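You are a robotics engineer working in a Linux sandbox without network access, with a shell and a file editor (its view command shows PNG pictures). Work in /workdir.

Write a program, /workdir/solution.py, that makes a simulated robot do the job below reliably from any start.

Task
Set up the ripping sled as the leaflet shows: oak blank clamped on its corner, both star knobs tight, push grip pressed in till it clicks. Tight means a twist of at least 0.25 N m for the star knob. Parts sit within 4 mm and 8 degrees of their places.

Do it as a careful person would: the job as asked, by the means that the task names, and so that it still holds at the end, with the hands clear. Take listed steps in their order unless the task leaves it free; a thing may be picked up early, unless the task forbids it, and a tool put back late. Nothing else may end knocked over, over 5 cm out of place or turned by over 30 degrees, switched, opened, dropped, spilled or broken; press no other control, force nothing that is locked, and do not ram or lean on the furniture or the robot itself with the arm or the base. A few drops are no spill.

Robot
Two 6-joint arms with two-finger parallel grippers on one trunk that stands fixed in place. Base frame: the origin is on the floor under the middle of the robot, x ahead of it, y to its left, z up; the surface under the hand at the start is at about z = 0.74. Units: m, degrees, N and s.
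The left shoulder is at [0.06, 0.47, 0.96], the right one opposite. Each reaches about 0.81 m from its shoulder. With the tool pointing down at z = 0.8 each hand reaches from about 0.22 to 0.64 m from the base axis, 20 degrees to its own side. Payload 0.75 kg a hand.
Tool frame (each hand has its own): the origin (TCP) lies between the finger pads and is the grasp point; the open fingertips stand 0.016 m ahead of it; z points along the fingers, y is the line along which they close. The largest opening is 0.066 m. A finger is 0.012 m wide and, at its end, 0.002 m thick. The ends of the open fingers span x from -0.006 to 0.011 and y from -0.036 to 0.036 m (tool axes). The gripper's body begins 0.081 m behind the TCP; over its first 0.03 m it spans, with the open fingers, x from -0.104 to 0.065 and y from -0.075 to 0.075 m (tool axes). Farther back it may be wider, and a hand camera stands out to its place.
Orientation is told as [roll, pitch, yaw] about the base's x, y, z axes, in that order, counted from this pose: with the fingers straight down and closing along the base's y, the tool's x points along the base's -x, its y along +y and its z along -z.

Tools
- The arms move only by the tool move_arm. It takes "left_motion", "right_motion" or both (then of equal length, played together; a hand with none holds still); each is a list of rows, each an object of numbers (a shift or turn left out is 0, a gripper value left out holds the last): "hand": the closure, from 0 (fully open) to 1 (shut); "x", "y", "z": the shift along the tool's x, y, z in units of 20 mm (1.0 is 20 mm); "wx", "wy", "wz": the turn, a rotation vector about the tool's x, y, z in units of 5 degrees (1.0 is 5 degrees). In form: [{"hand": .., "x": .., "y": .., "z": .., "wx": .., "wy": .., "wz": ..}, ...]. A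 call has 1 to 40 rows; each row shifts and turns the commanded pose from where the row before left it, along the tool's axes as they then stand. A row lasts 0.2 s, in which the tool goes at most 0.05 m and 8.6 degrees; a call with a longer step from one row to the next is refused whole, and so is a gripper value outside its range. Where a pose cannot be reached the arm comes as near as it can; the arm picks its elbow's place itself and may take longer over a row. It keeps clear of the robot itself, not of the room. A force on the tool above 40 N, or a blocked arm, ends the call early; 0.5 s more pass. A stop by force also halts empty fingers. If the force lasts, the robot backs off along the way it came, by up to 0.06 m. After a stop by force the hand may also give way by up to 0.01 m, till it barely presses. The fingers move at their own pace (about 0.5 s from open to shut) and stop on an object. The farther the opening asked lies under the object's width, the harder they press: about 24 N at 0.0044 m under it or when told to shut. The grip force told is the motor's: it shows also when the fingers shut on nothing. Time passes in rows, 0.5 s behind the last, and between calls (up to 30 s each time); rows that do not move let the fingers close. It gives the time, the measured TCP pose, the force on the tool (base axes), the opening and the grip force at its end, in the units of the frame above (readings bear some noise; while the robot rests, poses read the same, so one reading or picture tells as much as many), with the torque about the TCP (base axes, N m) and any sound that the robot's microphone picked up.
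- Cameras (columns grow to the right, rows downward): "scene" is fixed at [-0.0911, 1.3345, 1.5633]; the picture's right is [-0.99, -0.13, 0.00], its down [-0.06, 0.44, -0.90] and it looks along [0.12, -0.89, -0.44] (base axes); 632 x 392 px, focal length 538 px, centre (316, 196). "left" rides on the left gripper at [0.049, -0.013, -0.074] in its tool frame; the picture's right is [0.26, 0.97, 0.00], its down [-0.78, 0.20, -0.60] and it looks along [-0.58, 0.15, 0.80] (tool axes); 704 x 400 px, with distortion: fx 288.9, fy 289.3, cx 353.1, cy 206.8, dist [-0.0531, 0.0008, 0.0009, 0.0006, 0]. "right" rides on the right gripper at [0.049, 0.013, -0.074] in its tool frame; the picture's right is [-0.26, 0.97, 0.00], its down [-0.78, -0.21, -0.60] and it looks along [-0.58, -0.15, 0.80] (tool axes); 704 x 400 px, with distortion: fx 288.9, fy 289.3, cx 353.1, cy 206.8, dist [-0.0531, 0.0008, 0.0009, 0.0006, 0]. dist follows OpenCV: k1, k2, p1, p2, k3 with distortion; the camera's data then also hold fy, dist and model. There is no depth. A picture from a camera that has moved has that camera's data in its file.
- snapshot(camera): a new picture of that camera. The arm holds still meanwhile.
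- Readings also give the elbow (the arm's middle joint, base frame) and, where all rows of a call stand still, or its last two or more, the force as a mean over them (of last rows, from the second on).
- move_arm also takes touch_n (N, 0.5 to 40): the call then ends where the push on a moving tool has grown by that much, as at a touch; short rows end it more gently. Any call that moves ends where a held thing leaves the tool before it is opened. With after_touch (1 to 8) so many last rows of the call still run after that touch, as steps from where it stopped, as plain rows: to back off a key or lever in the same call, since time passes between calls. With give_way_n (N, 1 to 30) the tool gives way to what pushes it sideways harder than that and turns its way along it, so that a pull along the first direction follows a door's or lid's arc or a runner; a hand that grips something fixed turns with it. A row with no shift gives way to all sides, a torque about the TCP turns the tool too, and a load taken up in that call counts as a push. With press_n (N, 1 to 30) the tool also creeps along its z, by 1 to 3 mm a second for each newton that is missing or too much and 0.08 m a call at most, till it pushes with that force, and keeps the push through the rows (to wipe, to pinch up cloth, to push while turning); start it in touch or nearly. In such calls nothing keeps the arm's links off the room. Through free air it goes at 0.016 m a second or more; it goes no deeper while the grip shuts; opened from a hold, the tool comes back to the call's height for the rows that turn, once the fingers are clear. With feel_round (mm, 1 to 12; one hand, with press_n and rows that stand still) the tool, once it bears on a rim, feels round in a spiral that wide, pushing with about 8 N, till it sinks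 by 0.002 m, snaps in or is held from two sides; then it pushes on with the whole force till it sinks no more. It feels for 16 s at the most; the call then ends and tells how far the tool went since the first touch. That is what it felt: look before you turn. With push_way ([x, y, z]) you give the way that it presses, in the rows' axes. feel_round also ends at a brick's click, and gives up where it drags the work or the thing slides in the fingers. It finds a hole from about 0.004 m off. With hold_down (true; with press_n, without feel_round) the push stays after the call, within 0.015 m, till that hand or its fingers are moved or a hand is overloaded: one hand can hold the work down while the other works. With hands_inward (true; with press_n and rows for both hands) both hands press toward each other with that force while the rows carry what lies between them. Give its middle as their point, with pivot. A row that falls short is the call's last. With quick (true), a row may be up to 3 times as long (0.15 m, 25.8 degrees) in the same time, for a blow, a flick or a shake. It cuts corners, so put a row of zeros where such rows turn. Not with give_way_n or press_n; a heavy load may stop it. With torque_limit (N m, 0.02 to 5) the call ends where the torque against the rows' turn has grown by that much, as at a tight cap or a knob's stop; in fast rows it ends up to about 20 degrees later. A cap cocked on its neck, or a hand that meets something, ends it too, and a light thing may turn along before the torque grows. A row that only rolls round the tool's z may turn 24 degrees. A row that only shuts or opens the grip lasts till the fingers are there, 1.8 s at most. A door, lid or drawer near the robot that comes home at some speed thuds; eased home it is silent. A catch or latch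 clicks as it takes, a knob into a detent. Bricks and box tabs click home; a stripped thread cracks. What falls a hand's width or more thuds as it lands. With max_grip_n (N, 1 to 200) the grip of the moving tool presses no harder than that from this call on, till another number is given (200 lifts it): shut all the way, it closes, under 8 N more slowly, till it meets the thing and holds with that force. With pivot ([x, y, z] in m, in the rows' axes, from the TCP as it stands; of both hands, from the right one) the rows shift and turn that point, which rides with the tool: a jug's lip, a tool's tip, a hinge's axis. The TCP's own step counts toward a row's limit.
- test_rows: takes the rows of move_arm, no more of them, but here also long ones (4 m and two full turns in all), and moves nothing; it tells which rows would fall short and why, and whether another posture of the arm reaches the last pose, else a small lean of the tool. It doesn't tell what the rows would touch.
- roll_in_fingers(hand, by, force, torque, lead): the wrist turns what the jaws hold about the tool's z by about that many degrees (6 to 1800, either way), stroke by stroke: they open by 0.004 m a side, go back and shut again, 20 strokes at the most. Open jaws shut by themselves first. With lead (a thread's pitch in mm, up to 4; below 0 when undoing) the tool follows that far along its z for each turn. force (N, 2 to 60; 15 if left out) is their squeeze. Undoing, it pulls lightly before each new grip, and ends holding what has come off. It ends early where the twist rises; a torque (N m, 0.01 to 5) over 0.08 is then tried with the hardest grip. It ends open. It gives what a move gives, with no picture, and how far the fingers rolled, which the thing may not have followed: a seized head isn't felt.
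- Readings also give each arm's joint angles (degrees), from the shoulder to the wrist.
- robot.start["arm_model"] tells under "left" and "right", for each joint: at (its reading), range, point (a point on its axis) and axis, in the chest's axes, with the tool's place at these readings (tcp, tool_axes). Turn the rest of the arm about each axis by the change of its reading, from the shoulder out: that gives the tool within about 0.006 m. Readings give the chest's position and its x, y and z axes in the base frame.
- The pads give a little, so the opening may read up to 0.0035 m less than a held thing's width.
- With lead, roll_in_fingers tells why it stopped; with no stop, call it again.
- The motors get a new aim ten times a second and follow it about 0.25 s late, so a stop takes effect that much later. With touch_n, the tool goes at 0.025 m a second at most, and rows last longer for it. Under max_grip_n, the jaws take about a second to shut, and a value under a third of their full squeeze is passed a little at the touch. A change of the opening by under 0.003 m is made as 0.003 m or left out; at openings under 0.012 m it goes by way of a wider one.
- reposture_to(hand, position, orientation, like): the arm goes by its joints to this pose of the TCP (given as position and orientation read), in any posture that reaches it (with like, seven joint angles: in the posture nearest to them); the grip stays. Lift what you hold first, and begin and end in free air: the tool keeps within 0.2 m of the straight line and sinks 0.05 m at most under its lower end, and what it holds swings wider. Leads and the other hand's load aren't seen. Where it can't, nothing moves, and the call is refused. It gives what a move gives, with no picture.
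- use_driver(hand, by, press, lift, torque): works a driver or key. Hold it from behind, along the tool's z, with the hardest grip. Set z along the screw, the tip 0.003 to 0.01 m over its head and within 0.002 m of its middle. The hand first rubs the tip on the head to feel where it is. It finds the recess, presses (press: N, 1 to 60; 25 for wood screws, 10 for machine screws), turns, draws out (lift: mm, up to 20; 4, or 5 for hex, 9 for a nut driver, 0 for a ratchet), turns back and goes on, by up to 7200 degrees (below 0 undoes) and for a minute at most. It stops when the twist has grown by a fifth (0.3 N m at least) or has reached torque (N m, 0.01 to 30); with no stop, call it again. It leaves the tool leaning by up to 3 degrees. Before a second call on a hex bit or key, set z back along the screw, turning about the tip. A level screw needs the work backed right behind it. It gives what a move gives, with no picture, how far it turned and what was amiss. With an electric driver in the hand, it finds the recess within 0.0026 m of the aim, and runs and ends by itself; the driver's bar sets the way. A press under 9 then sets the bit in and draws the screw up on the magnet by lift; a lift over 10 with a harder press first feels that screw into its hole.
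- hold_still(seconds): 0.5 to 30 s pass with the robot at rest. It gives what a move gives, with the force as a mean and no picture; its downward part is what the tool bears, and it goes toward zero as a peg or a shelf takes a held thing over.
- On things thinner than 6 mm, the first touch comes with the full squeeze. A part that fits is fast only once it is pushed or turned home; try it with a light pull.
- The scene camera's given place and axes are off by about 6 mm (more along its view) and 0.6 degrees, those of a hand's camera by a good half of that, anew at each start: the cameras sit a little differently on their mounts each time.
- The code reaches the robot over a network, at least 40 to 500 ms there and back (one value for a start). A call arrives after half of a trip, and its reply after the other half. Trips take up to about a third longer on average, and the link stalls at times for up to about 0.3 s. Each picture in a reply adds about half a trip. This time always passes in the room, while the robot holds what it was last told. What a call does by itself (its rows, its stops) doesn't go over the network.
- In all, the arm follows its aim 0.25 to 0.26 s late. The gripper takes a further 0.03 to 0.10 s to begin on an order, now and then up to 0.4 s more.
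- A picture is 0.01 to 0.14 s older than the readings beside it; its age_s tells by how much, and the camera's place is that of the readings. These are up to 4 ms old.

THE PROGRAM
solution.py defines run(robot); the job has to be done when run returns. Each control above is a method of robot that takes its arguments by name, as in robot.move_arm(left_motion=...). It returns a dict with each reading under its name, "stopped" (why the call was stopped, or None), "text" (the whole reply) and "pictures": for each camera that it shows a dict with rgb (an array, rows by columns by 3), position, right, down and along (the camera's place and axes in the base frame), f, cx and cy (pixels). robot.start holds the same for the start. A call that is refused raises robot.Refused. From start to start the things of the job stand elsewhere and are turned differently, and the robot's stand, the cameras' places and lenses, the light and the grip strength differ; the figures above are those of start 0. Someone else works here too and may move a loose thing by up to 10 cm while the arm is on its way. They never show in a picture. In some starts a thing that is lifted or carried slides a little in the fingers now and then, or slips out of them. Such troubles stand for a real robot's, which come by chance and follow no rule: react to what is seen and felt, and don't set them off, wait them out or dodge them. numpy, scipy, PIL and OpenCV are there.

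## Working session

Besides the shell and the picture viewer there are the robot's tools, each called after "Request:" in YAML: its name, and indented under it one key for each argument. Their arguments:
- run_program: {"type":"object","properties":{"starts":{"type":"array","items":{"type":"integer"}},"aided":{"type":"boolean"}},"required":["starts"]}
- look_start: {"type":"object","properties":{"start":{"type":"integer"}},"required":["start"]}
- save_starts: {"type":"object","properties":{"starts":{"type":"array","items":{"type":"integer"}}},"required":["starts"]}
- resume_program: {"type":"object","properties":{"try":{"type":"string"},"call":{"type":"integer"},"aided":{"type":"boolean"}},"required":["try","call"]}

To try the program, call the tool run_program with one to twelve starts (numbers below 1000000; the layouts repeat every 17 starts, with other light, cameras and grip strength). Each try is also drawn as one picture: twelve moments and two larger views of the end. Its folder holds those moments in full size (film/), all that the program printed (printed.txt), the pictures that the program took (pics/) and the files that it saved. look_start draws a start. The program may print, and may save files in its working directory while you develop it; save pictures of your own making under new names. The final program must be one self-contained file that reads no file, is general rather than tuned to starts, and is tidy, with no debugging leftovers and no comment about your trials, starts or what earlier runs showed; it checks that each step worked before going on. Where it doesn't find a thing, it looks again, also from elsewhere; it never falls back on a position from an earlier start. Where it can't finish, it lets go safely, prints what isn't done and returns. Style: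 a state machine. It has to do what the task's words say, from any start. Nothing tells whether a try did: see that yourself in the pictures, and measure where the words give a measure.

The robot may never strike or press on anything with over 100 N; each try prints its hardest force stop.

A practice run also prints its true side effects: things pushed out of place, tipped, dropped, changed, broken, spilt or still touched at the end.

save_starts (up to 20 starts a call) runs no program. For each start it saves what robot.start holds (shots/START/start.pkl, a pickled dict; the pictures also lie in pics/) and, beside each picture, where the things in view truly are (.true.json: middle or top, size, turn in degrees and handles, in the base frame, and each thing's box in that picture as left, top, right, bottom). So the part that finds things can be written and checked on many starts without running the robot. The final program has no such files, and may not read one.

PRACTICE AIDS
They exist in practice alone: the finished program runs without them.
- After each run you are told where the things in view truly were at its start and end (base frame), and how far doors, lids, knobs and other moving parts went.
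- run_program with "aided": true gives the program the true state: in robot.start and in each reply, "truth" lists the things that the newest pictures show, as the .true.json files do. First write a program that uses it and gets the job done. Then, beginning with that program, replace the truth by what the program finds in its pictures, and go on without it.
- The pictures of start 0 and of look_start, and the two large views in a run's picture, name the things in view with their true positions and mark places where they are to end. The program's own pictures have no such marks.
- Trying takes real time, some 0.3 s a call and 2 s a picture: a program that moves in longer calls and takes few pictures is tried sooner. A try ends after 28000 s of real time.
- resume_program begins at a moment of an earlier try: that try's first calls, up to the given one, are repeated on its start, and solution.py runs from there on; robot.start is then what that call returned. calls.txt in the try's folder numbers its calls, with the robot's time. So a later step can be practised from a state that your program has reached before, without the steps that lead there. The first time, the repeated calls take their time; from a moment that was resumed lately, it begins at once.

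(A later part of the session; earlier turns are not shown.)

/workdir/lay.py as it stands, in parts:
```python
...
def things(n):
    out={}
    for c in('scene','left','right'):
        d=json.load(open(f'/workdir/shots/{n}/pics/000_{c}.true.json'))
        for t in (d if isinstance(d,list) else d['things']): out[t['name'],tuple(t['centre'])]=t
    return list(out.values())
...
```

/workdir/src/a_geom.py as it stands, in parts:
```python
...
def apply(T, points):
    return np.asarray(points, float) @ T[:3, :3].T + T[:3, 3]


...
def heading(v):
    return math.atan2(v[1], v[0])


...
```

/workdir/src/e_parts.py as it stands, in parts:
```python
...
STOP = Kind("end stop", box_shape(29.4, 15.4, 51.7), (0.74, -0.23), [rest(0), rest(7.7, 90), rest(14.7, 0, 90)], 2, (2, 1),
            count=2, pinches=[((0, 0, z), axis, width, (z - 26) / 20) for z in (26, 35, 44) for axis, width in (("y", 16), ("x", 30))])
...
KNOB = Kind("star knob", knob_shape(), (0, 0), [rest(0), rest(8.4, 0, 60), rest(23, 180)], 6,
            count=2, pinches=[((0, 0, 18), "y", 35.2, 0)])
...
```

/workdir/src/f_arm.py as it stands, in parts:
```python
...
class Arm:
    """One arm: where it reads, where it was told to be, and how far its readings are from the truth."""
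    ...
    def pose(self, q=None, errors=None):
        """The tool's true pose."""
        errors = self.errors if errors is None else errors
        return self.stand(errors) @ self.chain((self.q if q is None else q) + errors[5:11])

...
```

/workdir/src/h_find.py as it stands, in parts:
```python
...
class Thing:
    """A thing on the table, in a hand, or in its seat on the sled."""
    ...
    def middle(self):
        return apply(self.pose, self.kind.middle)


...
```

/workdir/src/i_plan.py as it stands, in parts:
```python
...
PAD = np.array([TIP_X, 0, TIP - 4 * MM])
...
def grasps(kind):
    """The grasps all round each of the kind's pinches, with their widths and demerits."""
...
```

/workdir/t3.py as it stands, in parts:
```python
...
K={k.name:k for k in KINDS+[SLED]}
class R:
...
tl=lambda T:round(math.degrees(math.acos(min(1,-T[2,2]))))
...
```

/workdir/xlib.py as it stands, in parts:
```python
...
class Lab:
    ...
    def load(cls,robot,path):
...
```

```bash
cd /workdir && cat xlib.py; cat t3.py; cat x3.py; cat build.py; cat py; cat dev.py
```

```text
import pickle
np.set_printoptions(precision=2,suppress=True,linewidth=200)
U6=np.array([MM,MM,MM,DEG,DEG,DEG])
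NAMES={'short oak blank':'blank','ripping sled':'sled'}
LOOK=unit([0,-0.42,1.])
class Thing:
    def __init__(s,kind,pose): s.kind,s.shape,s.pose,s.held,s.done=kind,SHAPES[kind],pose,None,False
class Lab:
    def __init__(s,robot):
        s.robot=robot; s.arms={h:Arm(robot,h) for h in('left','right')}; s.log=[]; s.truth={}; s.things=[]; s.gauge=None
    def snap(s,arm,tag=''):
        r=s.robot.snapshot(camera=arm.side); sight=Sight(arm,r['pictures'][arm.side]).mask()
        for t in r.get('truth') or []: s.truth[t['name'],tuple(t['centre'])]=t
        s.last_truth=r.get('truth'); s.entry=dict(pic=r['pictures'][arm.side],tag=tag,h=arm.side,q=arm.q,w=arm.width,cam=sight.camera,seat=arm.seat,tool=arm.pose(),truth=r.get('truth'),items=[])
        s.log.append(s.entry); return sight
    def save(s): pickle.dump(s.log,open('log.pkl','wb'))
    def mark(s,name):
        st=dict(arms={h:{k:v for k,v in a.__dict__.items() if k!='robot'} for h,a in s.arms.items()},gauge=(s.gauge.origin,s.gauge.state,s.gauge.cov),
          things=[(t.kind,t.pose,t.done,t.c,hasattr(t,'ok'),(t.held[0].side,t.held[1]) if t.held else None) for t in s.things])
        pickle.dump(st,open(name+'.pkl','wb')); print('MARK',name,'clock',max(a.reply['clock'] for a in s.arms.values()))
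    @classmethod
    def load(cls,robot,path):
        st=pickle.load(open(path,'rb')); s=cls.__new__(cls); s.robot=robot; s.log=[]; s.truth={}; s.arms={}; s.things=[]
        for h,d in st['arms'].items(): a=s.arms[h]=Arm.__new__(Arm); a.__dict__.update(d); a.robot=robot
        s.gauge=Gauge(s.arms.values(),st['gauge'][0]); s.gauge.set(st['gauge'][1]); s.gauge.cov=st['gauge'][2]
        for k,p,dn,c,ok,held in st['things']:
            t=Thing(k,p); t.done=dn; t.c=c; s.things.append(t)
            if ok: t.ok=1
            if held: t.held=(s.arms[held[0]],held[1])
        s.remap(); return s
    def park(s,arm): s.travel(arm,arm.joints(frame(rot_z(arm.sign*-0.3)@DOWN,(0.33,-arm.sign*0.45,1.02)))[0])
    def vantage(s,arm,point,dist,az,tilt,roll):
        c=[(a,t,r) for a in az+np.arange(-40,41,10) for t in tilt+np.arange(-10,31,10) for r in roll+np.arange(-30,31,15)]
        R=np.array([rot_z(a*DEG)@rot_y(-t*DEG)@DOWN@rot_z(r*DEG) for a,t,r in c]); T=np.tile(np.eye(4),(len(R),1,1)); T[:,:3,:3]=R
        T[:,:3,3]=point-R@(arm.seat[:3,3]+dist*arm.seat[:3,:3]@LOOK)
        q,sp=arm.joints(T); cost=(((np.array(c)-[az,tilt,roll])/[20,10,20])**2).sum(1)+1e3*((sp<.01)|(arm.room(q)<10*DEG)|(T[:,2,3]<point[2]+.11))
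        k=cost.argmin(); return q[k] if cost[k]<1e3 else None
    def lock(s,sight,wide):
        g=s.gauge; seen,_=g.predict(sight.arm,sight.q); W=sight.camera@seen; cov=g.doubt(sight); S=SHAPES['sled']
        others=[(t.shape,s.where(t)) for t in s.things]
        if wide:
            mot=np.array([frame(rot_z(a*DEG),mm(x,y,z)) for a in range(-12,13,3) for x in range(-42,43,6) for y in range(-42,43,6) for z in(-20,0,20)])
            sc=scan(sight.view,S,seen,mot,13)
            m=max((fit([(sight.view,sight.camera,others)],S,W,cov*4,(8,5,3,2,1.2,.8,.8),W@k) for k in peaks(sc,mot,4,8*MM)),key=lambda m:m.merit)
        else: m=fit([(sight.view,sight.camera,others)],S,W,cov*4,(5,3,2,1.2,.8,.8))
        return m,(sight.arm,sight.q,inv(sight.camera)@m.pose,m.info)
    def where(s,t): return t.held[0].pose()@t.held[1] if t.held else t.pose
    def survey(s,sides=('left','right')):
        for a in s.arms.values(): a.sync()
        for a in s.arms.values(): a.move(a.joints(frame(DOWN,(0.33,-a.sign*0.42,1.04)))[0])
        for t in s.robot.start['truth']: s.truth[t['name'],tuple(t['centre'])]=t
        c=[t['centre'] for t in s.truth.values() if t['name']=='ripping sled'][0]
        s.gauge=Gauge(s.arms.values(),shift(c[0],c[1],.761)); seen=[]
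        s.space=Space(.74,np.zeros(Space.X.shape,np.float32),[(SHAPES['sled'],s.gauge.sled)])
        for a in s.arms.values():
            if a.side not in sides: continue
            P=s.gauge.sled[:3,3]; az=math.degrees(heading(P-a.shoulder)); sights=[]
            for d,da,t,r in((.33,0,0,-a.sign*-45),(.3,0,0,0),(.24,30,15,-60),(.24,-30,15,60),(.22,0,35,0),(.27,0,10,a.sign*-100)):
                q=s.vantage(a,P,d,az+da,t,r)
                if q is None: print('no vantage',d,da,t,r); continue
                a.move(q); sights.append(s.snap(a,'sled'))
            for k in sights: k.view.free[:]=1
            a.seat,sc=find_mount([k.view for k in sights[:3]],a.width,a.seat); out=[]
            for k in sights:
                m,z=s.lock(k.mask(),len(out)<3); out.append(m.score)
                if m.score>.68: seen.append(z); s.gauge.learn(seen,True)
            print(a.side,round(sc,2),np.array(out),a.errors[5:11]/DEG)
            s.park(a)
        for t in s.truth.values():
            k=NAMES.get(t['name'],t['name']); c=np.array(t['centre']); y=(t['yaw']+90)*DEG
            if k not in KINDS or any(norm(o.c-c)<.005 for o in s.things): continue
            P=frame(rot_z(y),(c[0],c[1],t['foot_top_z'][0] if k=='washer' else .74))
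            if k=='blank': P=frame(rot_z(y),c)
            if k=='push grip': P=frame(rot_z(y)@rot_y(t['tilt']*DEG),c)@shift(z=-.0385)
            s.things.append(Thing(k,s.gauge.sled@inv(s.gauge.origin)@P)); s.things[-1].c=c
    def remap(s,without=None):
        s.space=Space(s.gauge.sled[2,3]-.021,np.zeros(Space.X.shape,np.float32),[(SHAPES['sled'],s.gauge.sled)]+[(t.shape,t.pose) for t in s.things if t is not without and not t.held])
    def travel(s,arm,q,**kw):
        for lift in np.arange(0,40,4)*DEG:
            corners=[q] if lift==0 else [arm.q-[0,lift,0,0,0,0],q-[0,lift,0,0,0,0],q]
            pts=[arm.q]+corners; path=np.linspace(pts[-3] if lift else pts[0],pts[-2] if lift else pts[1],40)
            if arm.pose(path)[:,2,3].min()>0.90 or (lift==0 and np.abs(q-arm.q).max()<.1): break
        return arm.move(*corners,**kw)
    def line(s,arm,T,pace=.012,**kw):
        "straight, keeping the present lag"
        A=arm.pose(); g=gap(A,T); n=max(1,int(norm(g[:3])/.015)+1)
        qs=[arm.joints(A@nudge(g*k/n))[0] for k in range(1,n+1)]
        return arm.play(arm.route([q+arm.aim-arm.q for q in qs],pace),**kw)
    def settle(s,arm,T,point,tol=(.7,.7,1.5),tries=8,verbose=False):
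        for i in range(tries+1):
            A=arm.pose(); f=lambda A:np.r_[apply(A,point),rotvec(A[:3,:3]@T[:3,:3].T)]
            e=f(T)-f(A)
            if verbose: print('   ',e/U6,(arm.q-arm.aim)/DEG)
            if (norm(e[:2])<tol[0]*MM and abs(e[2])<tol[2]*MM and norm(e[3:])<1.5*DEG) or i==tries: break
            J=np.array([(f(arm.pose(arm.q+1e-4*d))-f(A))/1e-4 for d in np.eye(6)]).T
            w=1/(np.array([.3,.3,.3*tol[2]/tol[0],.8,.8,.5])*U6); damp=1/(np.array([.25,.1 if abs(e[2])<5*MM else 1,.4,1.5,1.5,2])*DEG)
            dq=np.linalg.lstsq(np.vstack([J*w[:,None],np.diag(damp)]),np.r_[e*w,np.zeros(6)],rcond=None)[0]
            arm.play([arm.aim+dq/2,arm.aim+dq])
        return e/U6,i
    def refine(s,arm,t,tag='look',cov=spread(3,3,.7,.2,.2,4)):
        k=s.snap(arm,tag); others=[(o.shape,s.where(o)) for o in s.things if o is not t]+[(SHAPES['sled'],s.gauge.sled)]
        starts=[t.pose]
        if t.kind=='clamp bar' and not hasattr(t,'ok'): starts=[t.pose@shift(.004),t.pose@frame(rot_z(math.pi))@shift(.004)]
        if t.kind=='star knob' and not hasattr(t,'ok'): starts=[t.pose@frame(rot_z(a*DEG)) for a in range(0,60,10)]
        if t.kind=='push grip':
            cov=spread(2,3,3,4,3,.01)
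            if not hasattr(t,'ok'): starts=[shift(*t.c)@frame(rot_z(a*DEG))@shift(*-t.c)@t.pose for a in range(0,360,15)]
        m=max((fit([(k.view,k.camera,others)],t.shape,P,cov,(6,4,2,1.2,.8)) for P in starts),key=lambda m:m.merit)
        0 and print('  refine',t.kind,round(m.score,2),m.count,gap(t.pose,m.pose)/U6); t.pose=m.pose; t.ok=1; s.entry['items']=[(t.kind,m.pose)]
    def in_hand(s,arm,t,tag='hand',sled=False):
        k=s.snap(arm,tag); A=arm.pose()
        ad=adjoint(inv(t.held[1])@shift(*PAD)); cov=ad@spread(1.5,.7,1.5,2,5,2)@ad.T
        m=fit([(k.view,k.camera,[(SHAPES['sled'],s.gauge.sled)]+[(o.shape,o.pose) for o in s.things if o is not t])],t.shape,A@t.held[1],cov,(6,4,2,1.2,.8,.8))
        sd=np.sqrt(np.diag(np.linalg.inv(m.info+np.linalg.inv(cov))))/U6
        (tag!='over') and print('  in hand',round(m.score,2),m.count,gap(A@t.held[1],m.pose)/U6,'sd',sd); t.held=(arm,inv(A)@m.pose); s.entry['items']=[(t.kind,m.pose)]
        if sled:
            s.gauge.loosen(.0005,.2*DEG); m,z=s.lock(k,False); (tag!='over') and print('  sled',round(m.score,2),m.count,gap(s.gauge.sled,m.pose)/U6); s.entry['items'].append(('sled',m.pose))
            if m.score>.6: s.gauge.learn([z]); return arm.camera()@z[2]
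            return s.gauge.sled
    def plan(s,t,goal,sides=('left','right'),rise=.05):
        K=KINDS[t.kind]; s.remap(t); best=[]
        for h in sides:
            a=s.arms[h]
            pick=strain(a,s.space,t.pose@K.alike[None]@K.poses[:,None],np.minimum(K.widths+.02,OPEN)[:,None],[backward(.06),upward(.06)])
            put=strain(a,s.space,goal@K.fits[None]@K.poses[:,None],K.widths[:,None]+.006,[upward(rise)])
            c=pick.min(1)+put.min(1)+K.demerits; f=c.argmin(); best.append((c[f],h,f,pick[f].argmin(),put[f].argmin()))
        c,h,f,i,j=min(best); print(t.kind,'plan',h,round(c,2),'family',f,'tilt',round(math.degrees(math.acos(-K.poses[f][2,2]))))
        return (s.arms[h],K.alike[i]@K.poses[f],K.widths[f],K.fits[j]@inv(K.alike[i]),c) if c<1e9 else None
    def pick(s,arm,t,G,w,lift=.05):
        s.travel(arm,arm.joints(t.pose@G@shift(z=-.06))[0],hand=1-min(w+.02,OPEN)/OPEN)
        s.refine(arm,t)
        s.line(arm,t.pose@G@shift(z=-.02)); s.refine(arm,t)
        s.line(arm,t.pose@G@shift(z=-.004),.006); print('  settle',*s.settle(arm,t.pose@G,PAD,(1,1,1.2)))
        t.held=(arm,inv(arm.pose())@t.pose); t.held[1][1,3]-=apply(t.held[1],apply(G,PAD))[1]
        arm.grip(0,4); print('  grip',arm.width,arm.read('grip_force'),'tool moved',gap(t.pose@inv(t.held[1]),arm.pose())/U6)
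        s.line(arm,shift(z=lift)@arm.pose(),.02); s.in_hand(arm,t)
    def say(s,arm,t,goal,tag=''):
        print('  ',tag,gap(goal,s.where(t))/U6,'F',arm.read('wrist_force'),'w',arm.width,(arm.reply['stopped'] or '')[:90])
    def over(s,arm,t,seat,h):
        "bring the held part h above its seat (given in the sled frame)"
        s.travel(arm,arm.joints(shift(z=h+.025)@s.gauge.sled@seat@inv(t.held[1]))[0]); s.in_hand(arm,t,'over',True)
        s.line(arm,shift(z=h+.005)@s.gauge.sled@seat@inv(t.held[1]),.006)
        goal=s.in_hand(arm,t,'near',True)@seat
        print('  settle',*s.settle(arm,shift(z=h)@goal@inv(t.held[1]),t.held[1][:3,3],(.6,.6,1.5)))
        return goal
    def feel(s,arm,n=6,**kw):
        way=arm.pose()[:3,:3].T@-UP; t0=arm.reply['clock']
        arm.play([arm.aim]*kw.pop('rows',3),press_n=n,push_way=way.tolist(),**kw); arm.aim=arm.q-arm.sag(arm.q)
        print('  took',round(arm.reply['clock']-t0,1),{k:v for k,v in arm.reply.items() if 'sound' in k or 'heard' in k})
    def leave(s,arm,t,w,lift=.06):
        t.pose=s.where(t); t.held=None; t.done=True
        arm.grip(w+.008); s.line(arm,arm.pose()@shift(z=-lift),.015); arm.sync()
    def check(s,arm,t,seat):
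        k=s.snap(arm,'check'); s.gauge.loosen(.001,.4*DEG); m,z=s.lock(k,False); old=s.gauge.sled
        if m.score>.6: s.gauge.learn([z])
        others=[(o.shape,s.where(o)) for o in s.things if o is not t]+[(SHAPES['sled'],s.gauge.sled)]
        r=fit([(k.view,k.camera,others)],t.shape,m.pose@seat,spread(1,1,2,2,2,2),(4,2,1.2,.8),t.pose); t.pose=r.pose; s.entry['items']=[(t.kind,r.pose),('sled',m.pose)]
        print('  RESULT',t.kind,round(r.score,2),gap(m.pose@seat,t.pose)/U6,'sled',round(m.score,2),gap(s.gauge.origin,s.gauge.sled)/U6)
    def job(s,kind,y,depth,seats=None,insert=None):
        best=None
        for t in [t for t in s.things if t.kind==kind and not t.done]:
            for seat in seats or [SEATS[kind](y)]:
                p=s.plan(t,s.gauge.sled@seat,rise=depth*MM+.025)
                if p and (best is None or p[4]<best[2][4]): best=t,seat,p
        if not best: print('NO PLAN',kind); return
        t,seat,(arm,G,w,turn,_)=best; seat=seat@turn; s.remap(t)
        s.pick(arm,t,G,w)
        goal=s.over(arm,t,seat,depth*MM+.003); s.say(arm,t,goal,'above')
        if insert: insert(s,arm,t,goal)
        else: s.feel(arm,8,feel_round=3)
        s.say(arm,t,goal,'felt')
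        s.leave(arm,t,w); s.check(arm,t,seat); s.park(arm)
SEATS={'vee block':lambda y:shift(*mm(-32,70*y,-8)),'end stop':lambda y:shift(*mm(-32,129*y,-14)),'heel post':lambda y:shift(*mm(44,70*y,-13)),'push grip':lambda y:shift(*mm(38,0,-12.8)),
 'clamp bar':lambda y:shift(*mm(10,70*y,50)),'washer':lambda y:shift(*mm(10,70*y,66)),'star knob':lambda y:shift(*mm(10,70*y,68))}
from dev import *
from i_plan import *
K={k.name:k for k in KINDS+[SLED]}
class R:
    def __init__(s,n): s.start=pickle.load(open(f'shots/{n}/start.pkl','rb'))
def two(k,x,y,z,d): return [Seat(k,x,s*y,z,d) for s in(1,-1)]
STEPS=[two(VEE,-32,70,-8,8),two(STOP,-32,129,-14,14),[Seat(GRIP,38,0,-12.8,13)],two(POST,44,70,-13,13),[Seat(BLANK,-32,0,29,30,45)],two(BAR,10,70,50,26),two(WASHER,10,70,66,10),two(KNOB,10,70,68,9)]
tl=lambda T:round(math.degrees(math.acos(min(1,-T[2,2]))))
for n in map(int,sys.argv[1:]):
    W=pickle.load(open(f'v/world{n}.pkl','rb')); things=[Thing(K[k],p) for k,p in W['things']]; sled=things[0].pose; r=R(n); arms=[Arm(r,h) for h in('left','right')]
    H=W['H']*~(footprints(things,.74,.012)&(W['H']<.03)); fp=footprints(things,.74,.008); hull=np.zeros(H.shape,np.uint8); cv2.fillConvexPoly(hull,cv2.convexHull(np.argwhere(fp)[:,::-1].astype(np.int32)),1)
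    bare=(W['bare']|footprints(things[1:],.74,.012))&(cv2.dilate(hull,np.ones((13,13)))>0); t0=time.time(); txt=''
    for seats in STEPS:
        seats=list(seats); kind=seats[0].kind; txt+=' |'+kind.name[-4:]
        for it in range(7):
            if not seats: break
            loose=[t for t in things if t.kind is kind and t.seat is None]
            if not loose: txt+=' none'; break
            P={}; D={}
            for t in loose:
                pl=Planner(arms,Space(.74,H,bare,bodies(things,t)),sled,kind); hs=pl.holds(t.pose,kind.alike,.045); P[t]=pl,hs
                for s in seats: D[t,s]=pl.direct(hs,s)
            c=lambda t,s:min(D[t,s].cost,12)+sum(min(min(D[t2,s2].cost,12) for t2 in loose if t2 is not t) for s2 in seats if s2 is not s and len(loose)>1)*.999
            t,s=min(D,key=lambda k:c(*k)+1e-3*norm(k[0].middle-apply(sled,k[1].pose[:3,3]))); p=D[t,s]; pl,hs=P[t]
            if not hs: hs=pl.skewed(t.pose); txt+=' SKEW'
            if p.cost>8 and hs:
                g=np.argwhere(pl.space.open[::12,::12]>.016)*12; spots=np.c_[Space.X[g[:,0],g[:,1]],Space.Y[g[:,0],g[:,1]]]
                p2=pl.indirect(hs,s,spots,[])
                if p2.cost<p.cost: p=p2
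            if p.hold is None: txt+=f' NOPLAN({len(hs)})'; t.seat=s; t.pose=sled@s.pose; seats.remove(s); continue
            txt+=f" {p.hold.arm.side[0].upper()}{tl(t.pose@p.hold.grasp)}{'>' if p.seat else '~'}{tl(p.target@p.hold.grasp)}:{p.cost:.0f}"
            t.pose=p.target
            if p.seat is s: t.seat=s; seats.remove(s)
    print(n,f'{time.time()-t0:.0f}s',txt)
def vant(arm,point,dist,az,tilt,roll,low):
    c=[(a,t,r) for a in az+np.arange(-40,41,10) for t in tilt+np.arange(-10,41,10) for r in roll+np.arange(-30,31,15)]
    R=np.array([rot_z(a*DEG)@rot_y(-t*DEG)@DOWN@rot_z(r*DEG) for a,t,r in c]); T=np.tile(np.eye(4),(len(R),1,1)); T[:,:3,:3]=R
    T[:,:3,3]=point-R@(arm.seat[:3,3]+dist*arm.seat[:3,:3]@LOOK)
    q,sp=arm.joints(T); cost=(((np.array(c)-[az,tilt,roll])/[20,10,20])**2).sum(1)+1e3*((sp<.01)|(arm.room(q)<10*DEG)|(T[:,2,3]<low))
    k=cost.argmin(); return q[k] if cost[k]<1e3 else None
def run(robot):
    L=Lab(robot)
    try:
        for a in L.arms.values(): a.sync()
        for a in L.arms.values(): a.move(a.joints(frame(DOWN,(0.33,-a.sign*0.45,1.04)))[0])
        for a in L.arms.values():
            side=-a.sign
            def look(P,d,da,t,r,tag,low):
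                q=vant(a,P,d,math.degrees(heading(P-a.shoulder))+da*side,t,r*side,low)
                if q is None: print('no vantage',tag,P); return
                L.travel(a,q); L.snap(a,tag); L.entry['told']=a.seat
            look(np.array([.48,0,.76]),.38,0,0,-45,'first',.95)
            for t in robot.start['truth']: L.truth[t['name'],tuple(t['centre'])]=t
            c=[t['centre'] for t in L.truth.values() if t['name']=='ripping sled'][0]; P=np.array([c[0],c[1],.761])
            for d,da,t,r in((.3,0,0,0),(.24,30,15,-60),(.24,-30,15,60),(.22,0,35,0),(.27,0,10,100)): look(P,d,da,t,r,'sled',.885)
            for x,y,da,t,r in((-.16,.04,0,0,-45),(-.16,.28,0,-10,0),(0,.30,0,0,60),(.02,.36,0,25,0),(.18,.36,0,15,0),(.18,.2,30,15,-30),(.17,0,0,20,-30)):
                look(np.array([c[0]+x,c[1]+y*side,.74]),.32,da,t,r,'table',.95)
            L.park(a)
    finally: L.save()
"""python build.py [final] [lastletter extra.py ...]: lines ending in #dev are dropped from the final build"""
import sys,glob,re
args=sys.argv[1:]; final=bool(args) and args[0]=='final'; args=args[final:]
out=[]
files=sorted(glob.glob('/workdir/src/[a-z]_*.py'))
if args: files=[f for f in files if f.split('/')[-1][0]<=args[0]]+args[1:]
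for f in files:
    s=open(f).read(); s=re.sub(r'^from [a-z]_\w+ import \*\n+','',s)
    if final: s='\n'.join(l for l in s.split('\n') if not l.rstrip().endswith('#dev'))
    out.append(s.strip('\n'))
open('/workdir/solution.py','w').write('\n\n\n'.join(out)+'\n')
#!/bin/bash
PYTHONPATH=/workdir:/workdir/src:$PYTHONPATH exec python "$@"
import sys,pickle,time
sys.path.insert(0,'/workdir/src')
from d_hand import *
from mont import mont
np.set_printoptions(precision=2,suppress=True,linewidth=200)
U6=np.array([MM,MM,MM,DEG,DEG,DEG])
def given(pic):
    R=np.array([pic['right'],pic['down'],pic['along']]).T; u,_,v=np.linalg.svd(R); return frame(u@v,pic['position'])
def readpose(d,h):
    return frame(Rotation.from_euler('xyz',d[h+'_orientation'],degrees=True).as_matrix()@np.diag([-1.,1,-1]),d[h+'_position'])
def draw(view,items,scale=2,gam=0.7,crop=None,mask=False):
    im=(255*(view.rgb[...,::-1]/255.)**gam).astype(np.uint8)
    if mask: im[view.free==0]=im[view.free==0]//2+np.array([60,0,0],np.uint8)
    im=cv2.resize(im,None,fx=scale,fy=scale,interpolation=cv2.INTER_CUBIC)
    for k,(sh,T) in enumerate(items):
        P,_=sh.outlines(inv(T)[:3,3]); C=apply(T,P); uv=view.pixels(C); ok=view.shows(uv)&(C[:,2]>0.02)
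        for j,(s2,T2) in enumerate(items):
            if j!=k: Ti=inv(T2); ok[ok]&=~s2.hides(apply(Ti,C[ok]),Ti[:3,3])
        for u in uv[ok]: cv2.circle(im,tuple(np.rint(((u+.5)*scale-.5)*16).astype(int).tolist()),10,[(0,255,0),(255,255,0),(0,255,255),(255,0,255)][k%4],-1,cv2.LINE_AA,4)
    if crop is not None:
        x0,y0,x1,y1=crop; im=im[max(0,int(y0*scale)):int(y1*scale),max(0,int(x0*scale)):int(x1*scale)]
    return im
def ortho(view,cam,x0,x1,y0,y1,z,res):
    X,Y=np.meshgrid(np.arange(x1,x0,-res),np.arange(y1,y0,-res),indexing='ij'); C=apply(inv(cam),np.stack([X,Y,X*0+z],-1)); uv=view.pixels(C)
    ok=view.shows(uv)&(C[...,2]>.02)&(np.hypot(C[...,0],C[...,1])<1.8*C[...,2])
    return cv2.remap(view.rgb,uv.astype(np.float32),None,cv2.INTER_CUBIC)*ok[...,None],ok
def views_of(D):
    out=[]
    for d in D['views']:
        v=View(d['pic']); v.free=free_pixels(v,d['seat'],d['w']); out.append((v,d['cam']))
    return out
```

```bash
cd /workdir && ls v | head -80; ls runs | tail -30; cat t2.py; cat tfind.py; cat t4.py; cat mont.py; cat cal13.py
```

```text
a.png
a0.png
a6.png
b.png
ba005.pkl
fing.pkl
left.png
mounts008.pkl
obs008.pkl
p_bar.png
p_blank.png
p_block.png
p_grip.png
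p_knob.png
p_post.png
p_stop.png
p_washer.png
poses005.pkl
right.png
survey13.pkl
views008.pkl
world0.pkl
world1.pkl
world10.pkl
world11.pkl
world2.pkl
world3.pkl
world4.pkl
world5.pkl
world6.pkl
world7.pkl
world8.pkl
world9.pkl
002_start1
003_start0
004_start0
005_start0
006_start0
007_start0
008_start0
008_start10
008_start3
008_start6
009_start0
009_start3
010_start3
011_start0
012_start0
013_start0
013_start1
013_start10
013_start11
013_start2
013_start3
013_start4
013_start5
013_start6
013_start7
013_start8
013_start9
from tfind import *
ims=[]
for n in map(int,sys.argv[1:]):
    sights=sights_of(n); known=[Thing(SLED,D[n]['sled'])]; t0=time.time(); txt=''
    for kind in KINDS:
        f=find(kind,kind.rests[:2 if kind is WASHER else 1],sights,.74,known,kind.count); known+=f
        tr=[np.array(t['centre']) for t in D[n]['truth'] if NAMES.get(t['name'],t['name'])==kind.name]
        txt+=' '+kind.name[-4:]+''.join(f" {t.merit*100:.0f}"+(f"(E{e*1000:.0f})" if (e:=min([norm(t.middle-c) for c in tr] or [0]))>.003 else '') for t in f)+(' MISS' if len(f)<kind.count else '')+f"/{max(find.rest or [0])*100:.0f}"
    t1=time.time(); H,bare=carve(sights,.74,known); print(n,f'{t1-t0:.0f}s {time.time()-t1:.0f}s',txt)
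    im=cv2.applyColorMap(np.uint8(np.clip(np.sqrt(H/.25),0,1)*255),cv2.COLORMAP_JET); im[H==0]=60; im[(H==0)&bare]=200; im[footprints(known,.74)]=(255,255,255); ims.append(im[::-1,::-1][30:350].copy())
    pickle.dump(dict(things=[(t.kind.name,t.pose) for t in known],H=H,bare=bare),open(f'v/world{n}.pkl','wb'))
mont(ims,f'v/a{sys.argv[1]}.png',2,1.2)
from dev import *
from h_find import *
D=pickle.load(open('v/survey13.pkl','rb'))
class S: pass
NAMES={'short oak blank':'blank','ripping sled':'sled'}
def sights_of(n):
    out=[]
    for v,c in views_of(D[n]): s=S(); s.view,s.camera=v,c; out.append(s)
    return out
if __name__=='__main__':
  for n in map(int,sys.argv[1:]):
    sights=sights_of(n); sled=D[n]['sled']; known=[Thing(SLED,sled)]; print('start',n)
    for kind in KINDS:
        t0=time.time(); res=[]; H=np.zeros(Space.X.shape,np.float32)
        for t in known: Space.stamp(H,t.kind.shape,shift(z=-.74)@t.pose)
        taken=H>.001
        if kind.tint is None:
            rail=[t for t in known if t.kind is RAIL][0]
            for way,z in((kind.rests[0],.012),(kind.rests[1],.005)): res+=search(kind,way,rail.pose@shift(z=z),.048,sights,bodies(known),4)
        else:
            for seed in colour_seeds(kind,kind.rests[0],sights,.74,taken,kind.count+4):
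                r=search(kind,kind.rests[0],seed,.009,sights,bodies(known))
                if r: res.append(max(r,key=lambda m:m.merit))
        res.sort(key=lambda m:-m.merit); tr=[np.array(t['centre']) for t in D[n]['truth'] if NAMES.get(t['name'],t['name'])==kind.name]
        txt=''
        for m in res[:kind.count+(2 if kind.tint else 4)]:
            p=apply(m.pose,kind.middle); e=min([norm(p-c) for c in tr] or [0])
            txt+=f' | {m.score:.2f} c{tinted(kind,m.pose,sights) if kind.tint else 0:.2f} e{e*1000:.0f}'
        known+=[Thing(kind,m.pose) for m in res[:kind.count]]
        print(f'  {kind.name:12s}{time.time()-t0:4.1f}s',txt)
import sys; sys.argv=sys.argv[:1]
from t3 import *
for n in range(12):
    W=pickle.load(open(f'v/world{n}.pkl','rb')); things=[Thing(K[k],p) for k,p in W['things']]; sled=things[0].pose; r=R(n); arms=[Arm(r,h) for h in('left','right')]
    H=W['H']*~(footprints(things,.74,.012)&(W['H']<.03))
    for t in things[3:]:
        d=min(norm((t.middle-a.shoulder)[:2]) for a in arms)
        if d<.63: continue
        pl=Planner(arms,Space(.74,H,W['bare'],bodies(things,t)),sled,t.kind); hs=pl.holds(t.pose,t.kind.alike,.045)
        if hs and hs[0].cost<5: continue
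        p0=Planner(arms,Space(.74,H*0,W['bare'],bodies(things[:1])),sled,t.kind); p1=Planner(arms,Space(.74,H*0,W['bare'],[]),sled,t.kind)
        f=lambda hs:f"{len(hs)}:{hs[0].cost:.1f}@{tl(t.pose@hs[0].grasp)}" if hs else '-'
        print(n,t.kind.name,t.middle[:2],f'd={d:.3f}',*[nm+' '+f(p.holds(t.pose,t.kind.alike,.045))+' skew '+f(p.skewed(t.pose))+' |' for nm,p in(('all',pl),('sled',p0),('empty',p1))])
        if not hs:
            a=min(arms,key=lambda a:norm((t.middle-a.shoulder)[:2])); az=heading(t.middle-a.shoulder); p=t.middle.copy(); p[2]=.74+max(q[0][2] for q in t.kind.pinches)*MM*(t.kind is not GRIP)+.013*(t.kind is GRIP)
            for tilt in(30,37,45,52,60):
                Rr=rot_z(az)@rot_y(-tilt*DEG)@DOWN; T=frame(Rr,p-Rr@PAD); q,sp=a.joints(T)
                print('     tilt',tilt,'spare %.0f q5 %.0f'%(sp/MM,q[4]/DEG),'body',[round(float(P.space.clear(T,BODY_SKIN)/MM)) for P in(pl,p0,p1)],end=';')
            print()
import sys, cv2, numpy as np
def mont(files,out,cols=2,scale=1.0):
    ims=[cv2.imread(f) if isinstance(f,str) else f for f in files]
    ims=[cv2.resize(i,None,fx=scale,fy=scale,interpolation=cv2.INTER_CUBIC if scale>1 else cv2.INTER_AREA) for i in ims]
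    h=max(i.shape[0] for i in ims); w=max(i.shape[1] for i in ims)
    rows=(len(ims)+cols-1)//cols
    M=np.zeros((rows*h,cols*w,3),np.uint8)
    for k,i in enumerate(ims):
        M[k//cols*h:k//cols*h+i.shape[0],k%cols*w:k%cols*w+i.shape[1]]=i
    cv2.imwrite(out,M)
if __name__=='__main__':
    mont(sys.argv[4:],sys.argv[1],int(sys.argv[2]),float(sys.argv[3]))
from dev import *
from h_plan import *
exec(open('xlib.py').read().split("SEATS=")[0])
class R:
    def __init__(s,n): s.start=pickle.load(open(f'shots/{n}/start.pkl','rb'))
out={}
for n in range(12):
    log=pickle.load(open(f'runs/013_start{n}/log.pkl','rb')); L=Lab(R(n))
    T={}
    for d in log:
        for t in d['truth']: T[t['name'],tuple(t['centre'])]=t
    c=[t['centre'] for t in T.values() if t['name']=='ripping sled'][0]
    L.gauge=Gauge(L.arms.values(),shift(c[0],c[1],.761)); seen=[]; S=[]
    for h,a in L.arms.items():
        sights=[]
        for d in log:
            if d['h']==h: a.q,a.width=d['q'],d['w']; sights.append(Sight(a,d['pic'])); sights[-1].tag=d['tag']; sights[-1].pic=d['pic']
        a.seat,sc=find_mount([k.view for k in sights[:3]],a.width,a.seat); o=[]
        for k in sights:
            m,z=L.lock(k.mask(),len(o)<3); o.append(m.score); k.view.fields={}
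            if m.score>.68 and m.count>60: seen.append(z); L.gauge.learn(seen,True)
        print(n,h,round(sc,2),np.array(o)); S+=sights
    G=L.gauge.origin@inv(L.gauge.sled)
    out[n]=dict(truth=list(T.values()),sled=L.gauge.origin,views=[dict(pic=k.pic,cam=G@k.camera,seat=k.arm.seat,w=k.width,tag=k.tag,h=k.arm.side) for k in S])
pickle.dump(out,open('v/survey13.pkl','wb'))
```

View /workdir/start0/pics/000_scene.png

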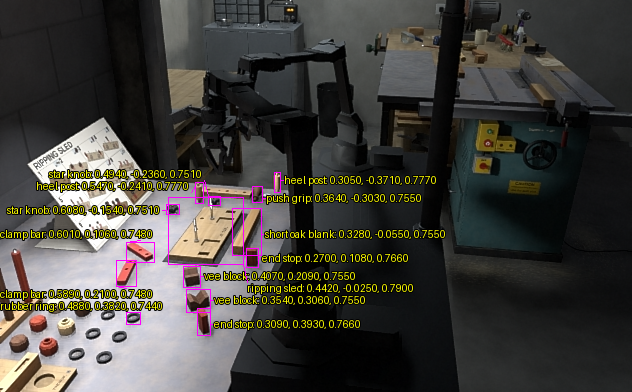

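```bash
cd /workdir && cat lay.py; ./py lay.py; time ./py t4.py
```

```text
import json,glob,numpy as np,cv2,math
def things(n):
    out={}
    for c in('scene','left','right'):
        d=json.load(open(f'/workdir/shots/{n}/pics/000_{c}.true.json'))
        for t in (d if isinstance(d,list) else d['things']): out[t['name'],tuple(t['centre'])]=t
    return list(out.values())
if __name__=='__main__':
    col={'vee block':(40,80,140),'end stop':(0,0,200),'heel post':(0,140,255),'clamp bar':(0,0,255),'washer':(120,120,120),'short oak blank':(100,170,200),'star knob':(0,0,0),'push grip':(200,0,200),'ripping sled':(150,200,220)}
    ims=[]
    for n in range(17):
        im=np.full((300,520,3),255,np.uint8); P=lambda x,y:(int(260-y*450),int(340-x*450))
        for s in(.47,-.47): cv2.circle(im,P(.06,s),int(.595*450),(200,200,200),1)
        T=things(n)
        for t in T:
            x,y,_=t['centre']; a=math.radians(t['yaw']); sx,sy=t['size'][:2]
            if t['name']=='push grip': sx=.077
            pts=[P(x+u*sx/2*math.cos(a)-v*sy/2*math.sin(a),y+u*sx/2*math.sin(a)+v*sy/2*math.cos(a)) for u,v in((1,1),(1,-1),(-1,-1),(-1,1))]
            cv2.fillPoly(im,[np.array(pts)],col.get(t['name'],(0,200,0)))
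        cv2.putText(im,f'{n} n={len(T)}',(5,15),0,.5,(0,0,0)); cv2.rectangle(im,(0,0),(519,299),(0,0,0)); ims.append(im)
    ims.append(ims[0]*0)
    cv2.imwrite('v/a.png',np.vstack([np.hstack(ims[i:i+3]) for i in range(0,18,3)]))
1 end stop [0.66 0.03] d=0.742 all - skew - | sled - skew - | empty - skew - |
     tilt 30 spare -33 q5 61 body [42, 42, 42];     tilt 37 spare -11 q5 53 body [42, 42, 42];     tilt 45 spare 11 q5 32 body [41, 41, 42];     tilt 52 spare 27 q5 16 body [29, 29, 42];     tilt 60 spare 42 q5 1 body [14, 14, 28];
1 star knob [ 0.65 -0.05] d=0.724 all - skew - | sled - skew - | empty - skew - |
     tilt 30 spare -15 q5 58 body [35, 35, 42];     tilt 37 spare 6 q5 42 body [23, 23, 42];     tilt 45 spare 27 q5 23 body [9, 9, 30];     tilt 52 spare 43 q5 9 body [-3, -3, 18];     tilt 60 spare 56 q5 5 body [-17, -17, 4];
3 clamp bar [0.66 0.2 ] d=0.652 all - skew 93:6.1@30 | sled - skew 105:6.1@30 | empty - skew 105:6.1@30 |
     tilt 30 spare 56 q5 32 body [42, 42, 42];     tilt 37 spare 77 q5 19 body [25, 34, 34];     tilt 45 spare 97 q5 5 body [9, 20, 20];     tilt 52 spare 112 q5 7 body [2, 7, 7];     tilt 60 spare 124 q5 20 body [-14, -6, -6];
3 push grip [ 0.71 -0.28] d=0.679 all 23:5.1@32 skew - | sled 23:5.1@32 skew - | empty 23:5.1@32 skew - |
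4 heel post [ 0.64 -0.01] d=0.741 all 2:5.3@60 skew 21:6.0@54 | sled 2:5.3@60 skew 22:6.0@54 | empty 3:5.2@60 skew 38:5.2@54 |
5 push grip [0.63 0.  ] d=0.738 all - skew - | sled - skew - | empty - skew - |
     tilt 30 spare -29 q5 58 body [24, 24, 42];     tilt 37 spare -8 q5 50 body [13, 13, 39];     tilt 45 spare 13 q5 28 body [4, 4, 25];     tilt 52 spare 28 q5 13 body [-8, -8, 13];     tilt 60 spare 41 q5 2 body [-22, -22, -1];
6 clamp bar [0.61 0.1 ] d=0.659 all - skew 9:8.9@36 | sled - skew 11:8.9@36 | empty - skew 21:8.9@36 |
     tilt 30 spare 50 q5 34 body [21, 21, 42];     tilt 37 spare 71 q5 20 body [14, 14, 34];     tilt 45 spare 91 q5 6 body [0, 0, 20];     tilt 52 spare 106 q5 6 body [-13, -13, 7];     tilt 60 spare 118 q5 19 body [-27, -27, -6];
8 clamp bar [0.65 0.12] d=0.683 all - skew - | sled - skew - | empty - skew - |
     tilt 30 spare 25 q5 41 body [26, 26, 42];     tilt 37 spare 46 q5 26 body [14, 14, 34];     tilt 45 spare 66 q5 11 body [0, 0, 20];     tilt 52 spare 81 q5 1 body [-12, -12, 7];     tilt 60 spare 94 q5 14 body [-27, -27, -6];
10 heel post [ 0.7  -0.09] d=0.742 all - skew 20:6.4@54 | sled - skew 21:6.4@54 | empty - skew 21:6.4@54 |
     tilt 30 spare -33 q5 62 body [42, 42, 42];     tilt 37 spare -11 q5 53 body [42, 42, 42];     tilt 45 spare 12 q5 32 body [42, 42, 42];     tilt 52 spare 28 q5 17 body [36, 42, 42];     tilt 60 spare 43 q5 2 body [21, 38, 38];
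11 clamp bar [0.65 0.13] d=0.681 all - skew 8:9.4@42 | sled - skew 12:9.4@42 | empty - skew 12:9.4@42 |
     tilt 30 spare 27 q5 40 body [22, 42, 42];     tilt 37 spare 48 q5 26 body [8, 34, 34];     tilt 45 spare 69 q5 11 body [2, 20, 20];     tilt 52 spare 84 q5 1 body [-12, 7, 7];     tilt 60 spare 96 q5 15 body [-28, -6, -6];
real	1m45.255s
user	1m45.183s
sys	0m0.248s
```

View /workdir/v/a.png

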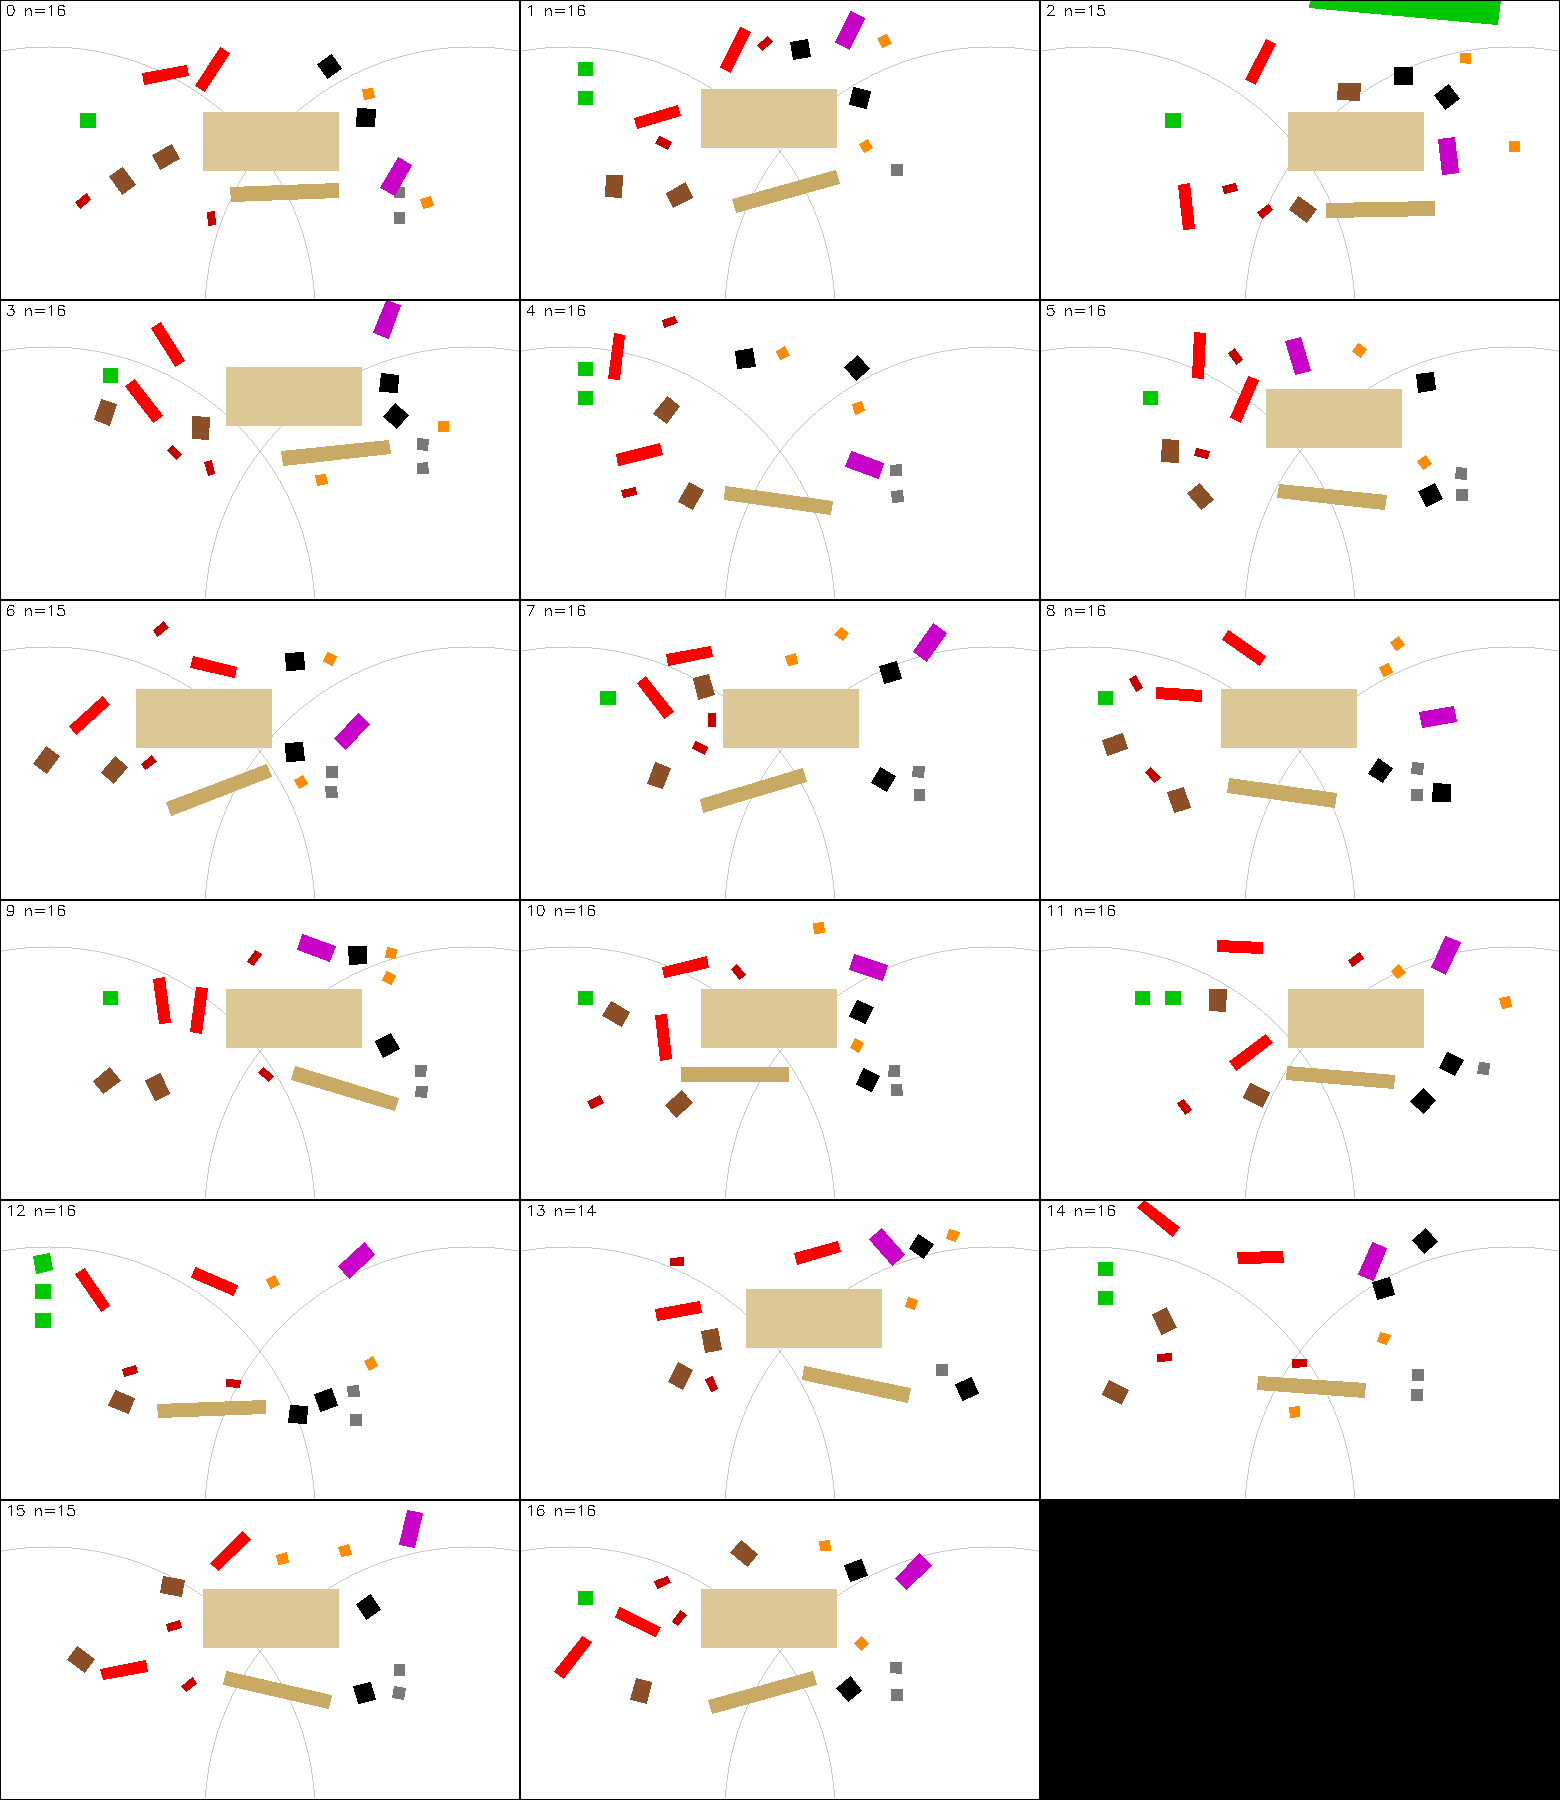

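```bash
cd /workdir && cat > t5.py <<'E'
import sys; sys.argv=sys.argv[:1]
from t3 import *
n=1
W=pickle.load(open(f'v/world{n}.pkl','rb')); things=[Thing(K[k],p) for k,p in W['things']]; sled=things[0].pose; r=R(n); arms=[Arm(r,h) for h in('left','right')]
print(np.degrees(arms[0].limits).T)
for t in things:
    if t.middle[0]>.64 and t.kind in (STOP,KNOB):
        print(t.kind.name,t.middle,np.degrees(heading(t.pose[:3,0])),len(grasps(t.kind)))
        for g,w,d in grasps(t.kind):
            print((round(w*1000),round(apply(g,PAD)[2]*1000),tl(g)),end=' ') if tl(g)<70 and g[0,2]+g[1,2]>=-1e-9 else 0
        print()
E
./py t5.py
```

```text
[[-175. -104.    2. -175. -105. -175.]
 [ 175.   70.  178.  175.  126.  175.]]
end stop [0.66 0.03 0.77] 131.81932223128013 300
(16, 26, 0) (30, 26, 0) (16, 35, 0) (16, 35, 66) (16, 35, 60) (16, 35, 54) (16, 35, 48) (16, 35, 42) (16, 35, 36) (16, 35, 30) (16, 35, 24) (16, 35, 18) (16, 35, 12) (16, 35, 6) (30, 35, 0) (30, 35, 66) (30, 35, 60) (30, 35, 54) (30, 35, 48) (30, 35, 42) (30, 35, 36) (30, 35, 30) (30, 35, 24) (30, 35, 18) (30, 35, 12) (30, 35, 6) (16, 44, 0) (16, 44, 66) (16, 44, 60) (16, 44, 54) (16, 44, 48) (16, 44, 42) (16, 44, 36) (16, 44, 30) (16, 44, 24) (16, 44, 18) (16, 44, 12) (16, 44, 6) (30, 44, 0) (30, 44, 66) (30, 44, 60) (30, 44, 54) (30, 44, 48) (30, 44, 42) (30, 44, 36) (30, 44, 30) (30, 44, 24) (30, 44, 18) (30, 44, 12) (30, 44, 6) 
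star knob [ 0.65 -0.05  0.75] 100.93452498257052 60
(35, 18, 0) (35, 18, 66) (35, 18, 60) (35, 18, 54) (35, 18, 48) (35, 18, 42) (35, 18, 36) (35, 18, 30) (35, 18, 24) (35, 18, 18) (35, 18, 12) (35, 18, 6) 
```

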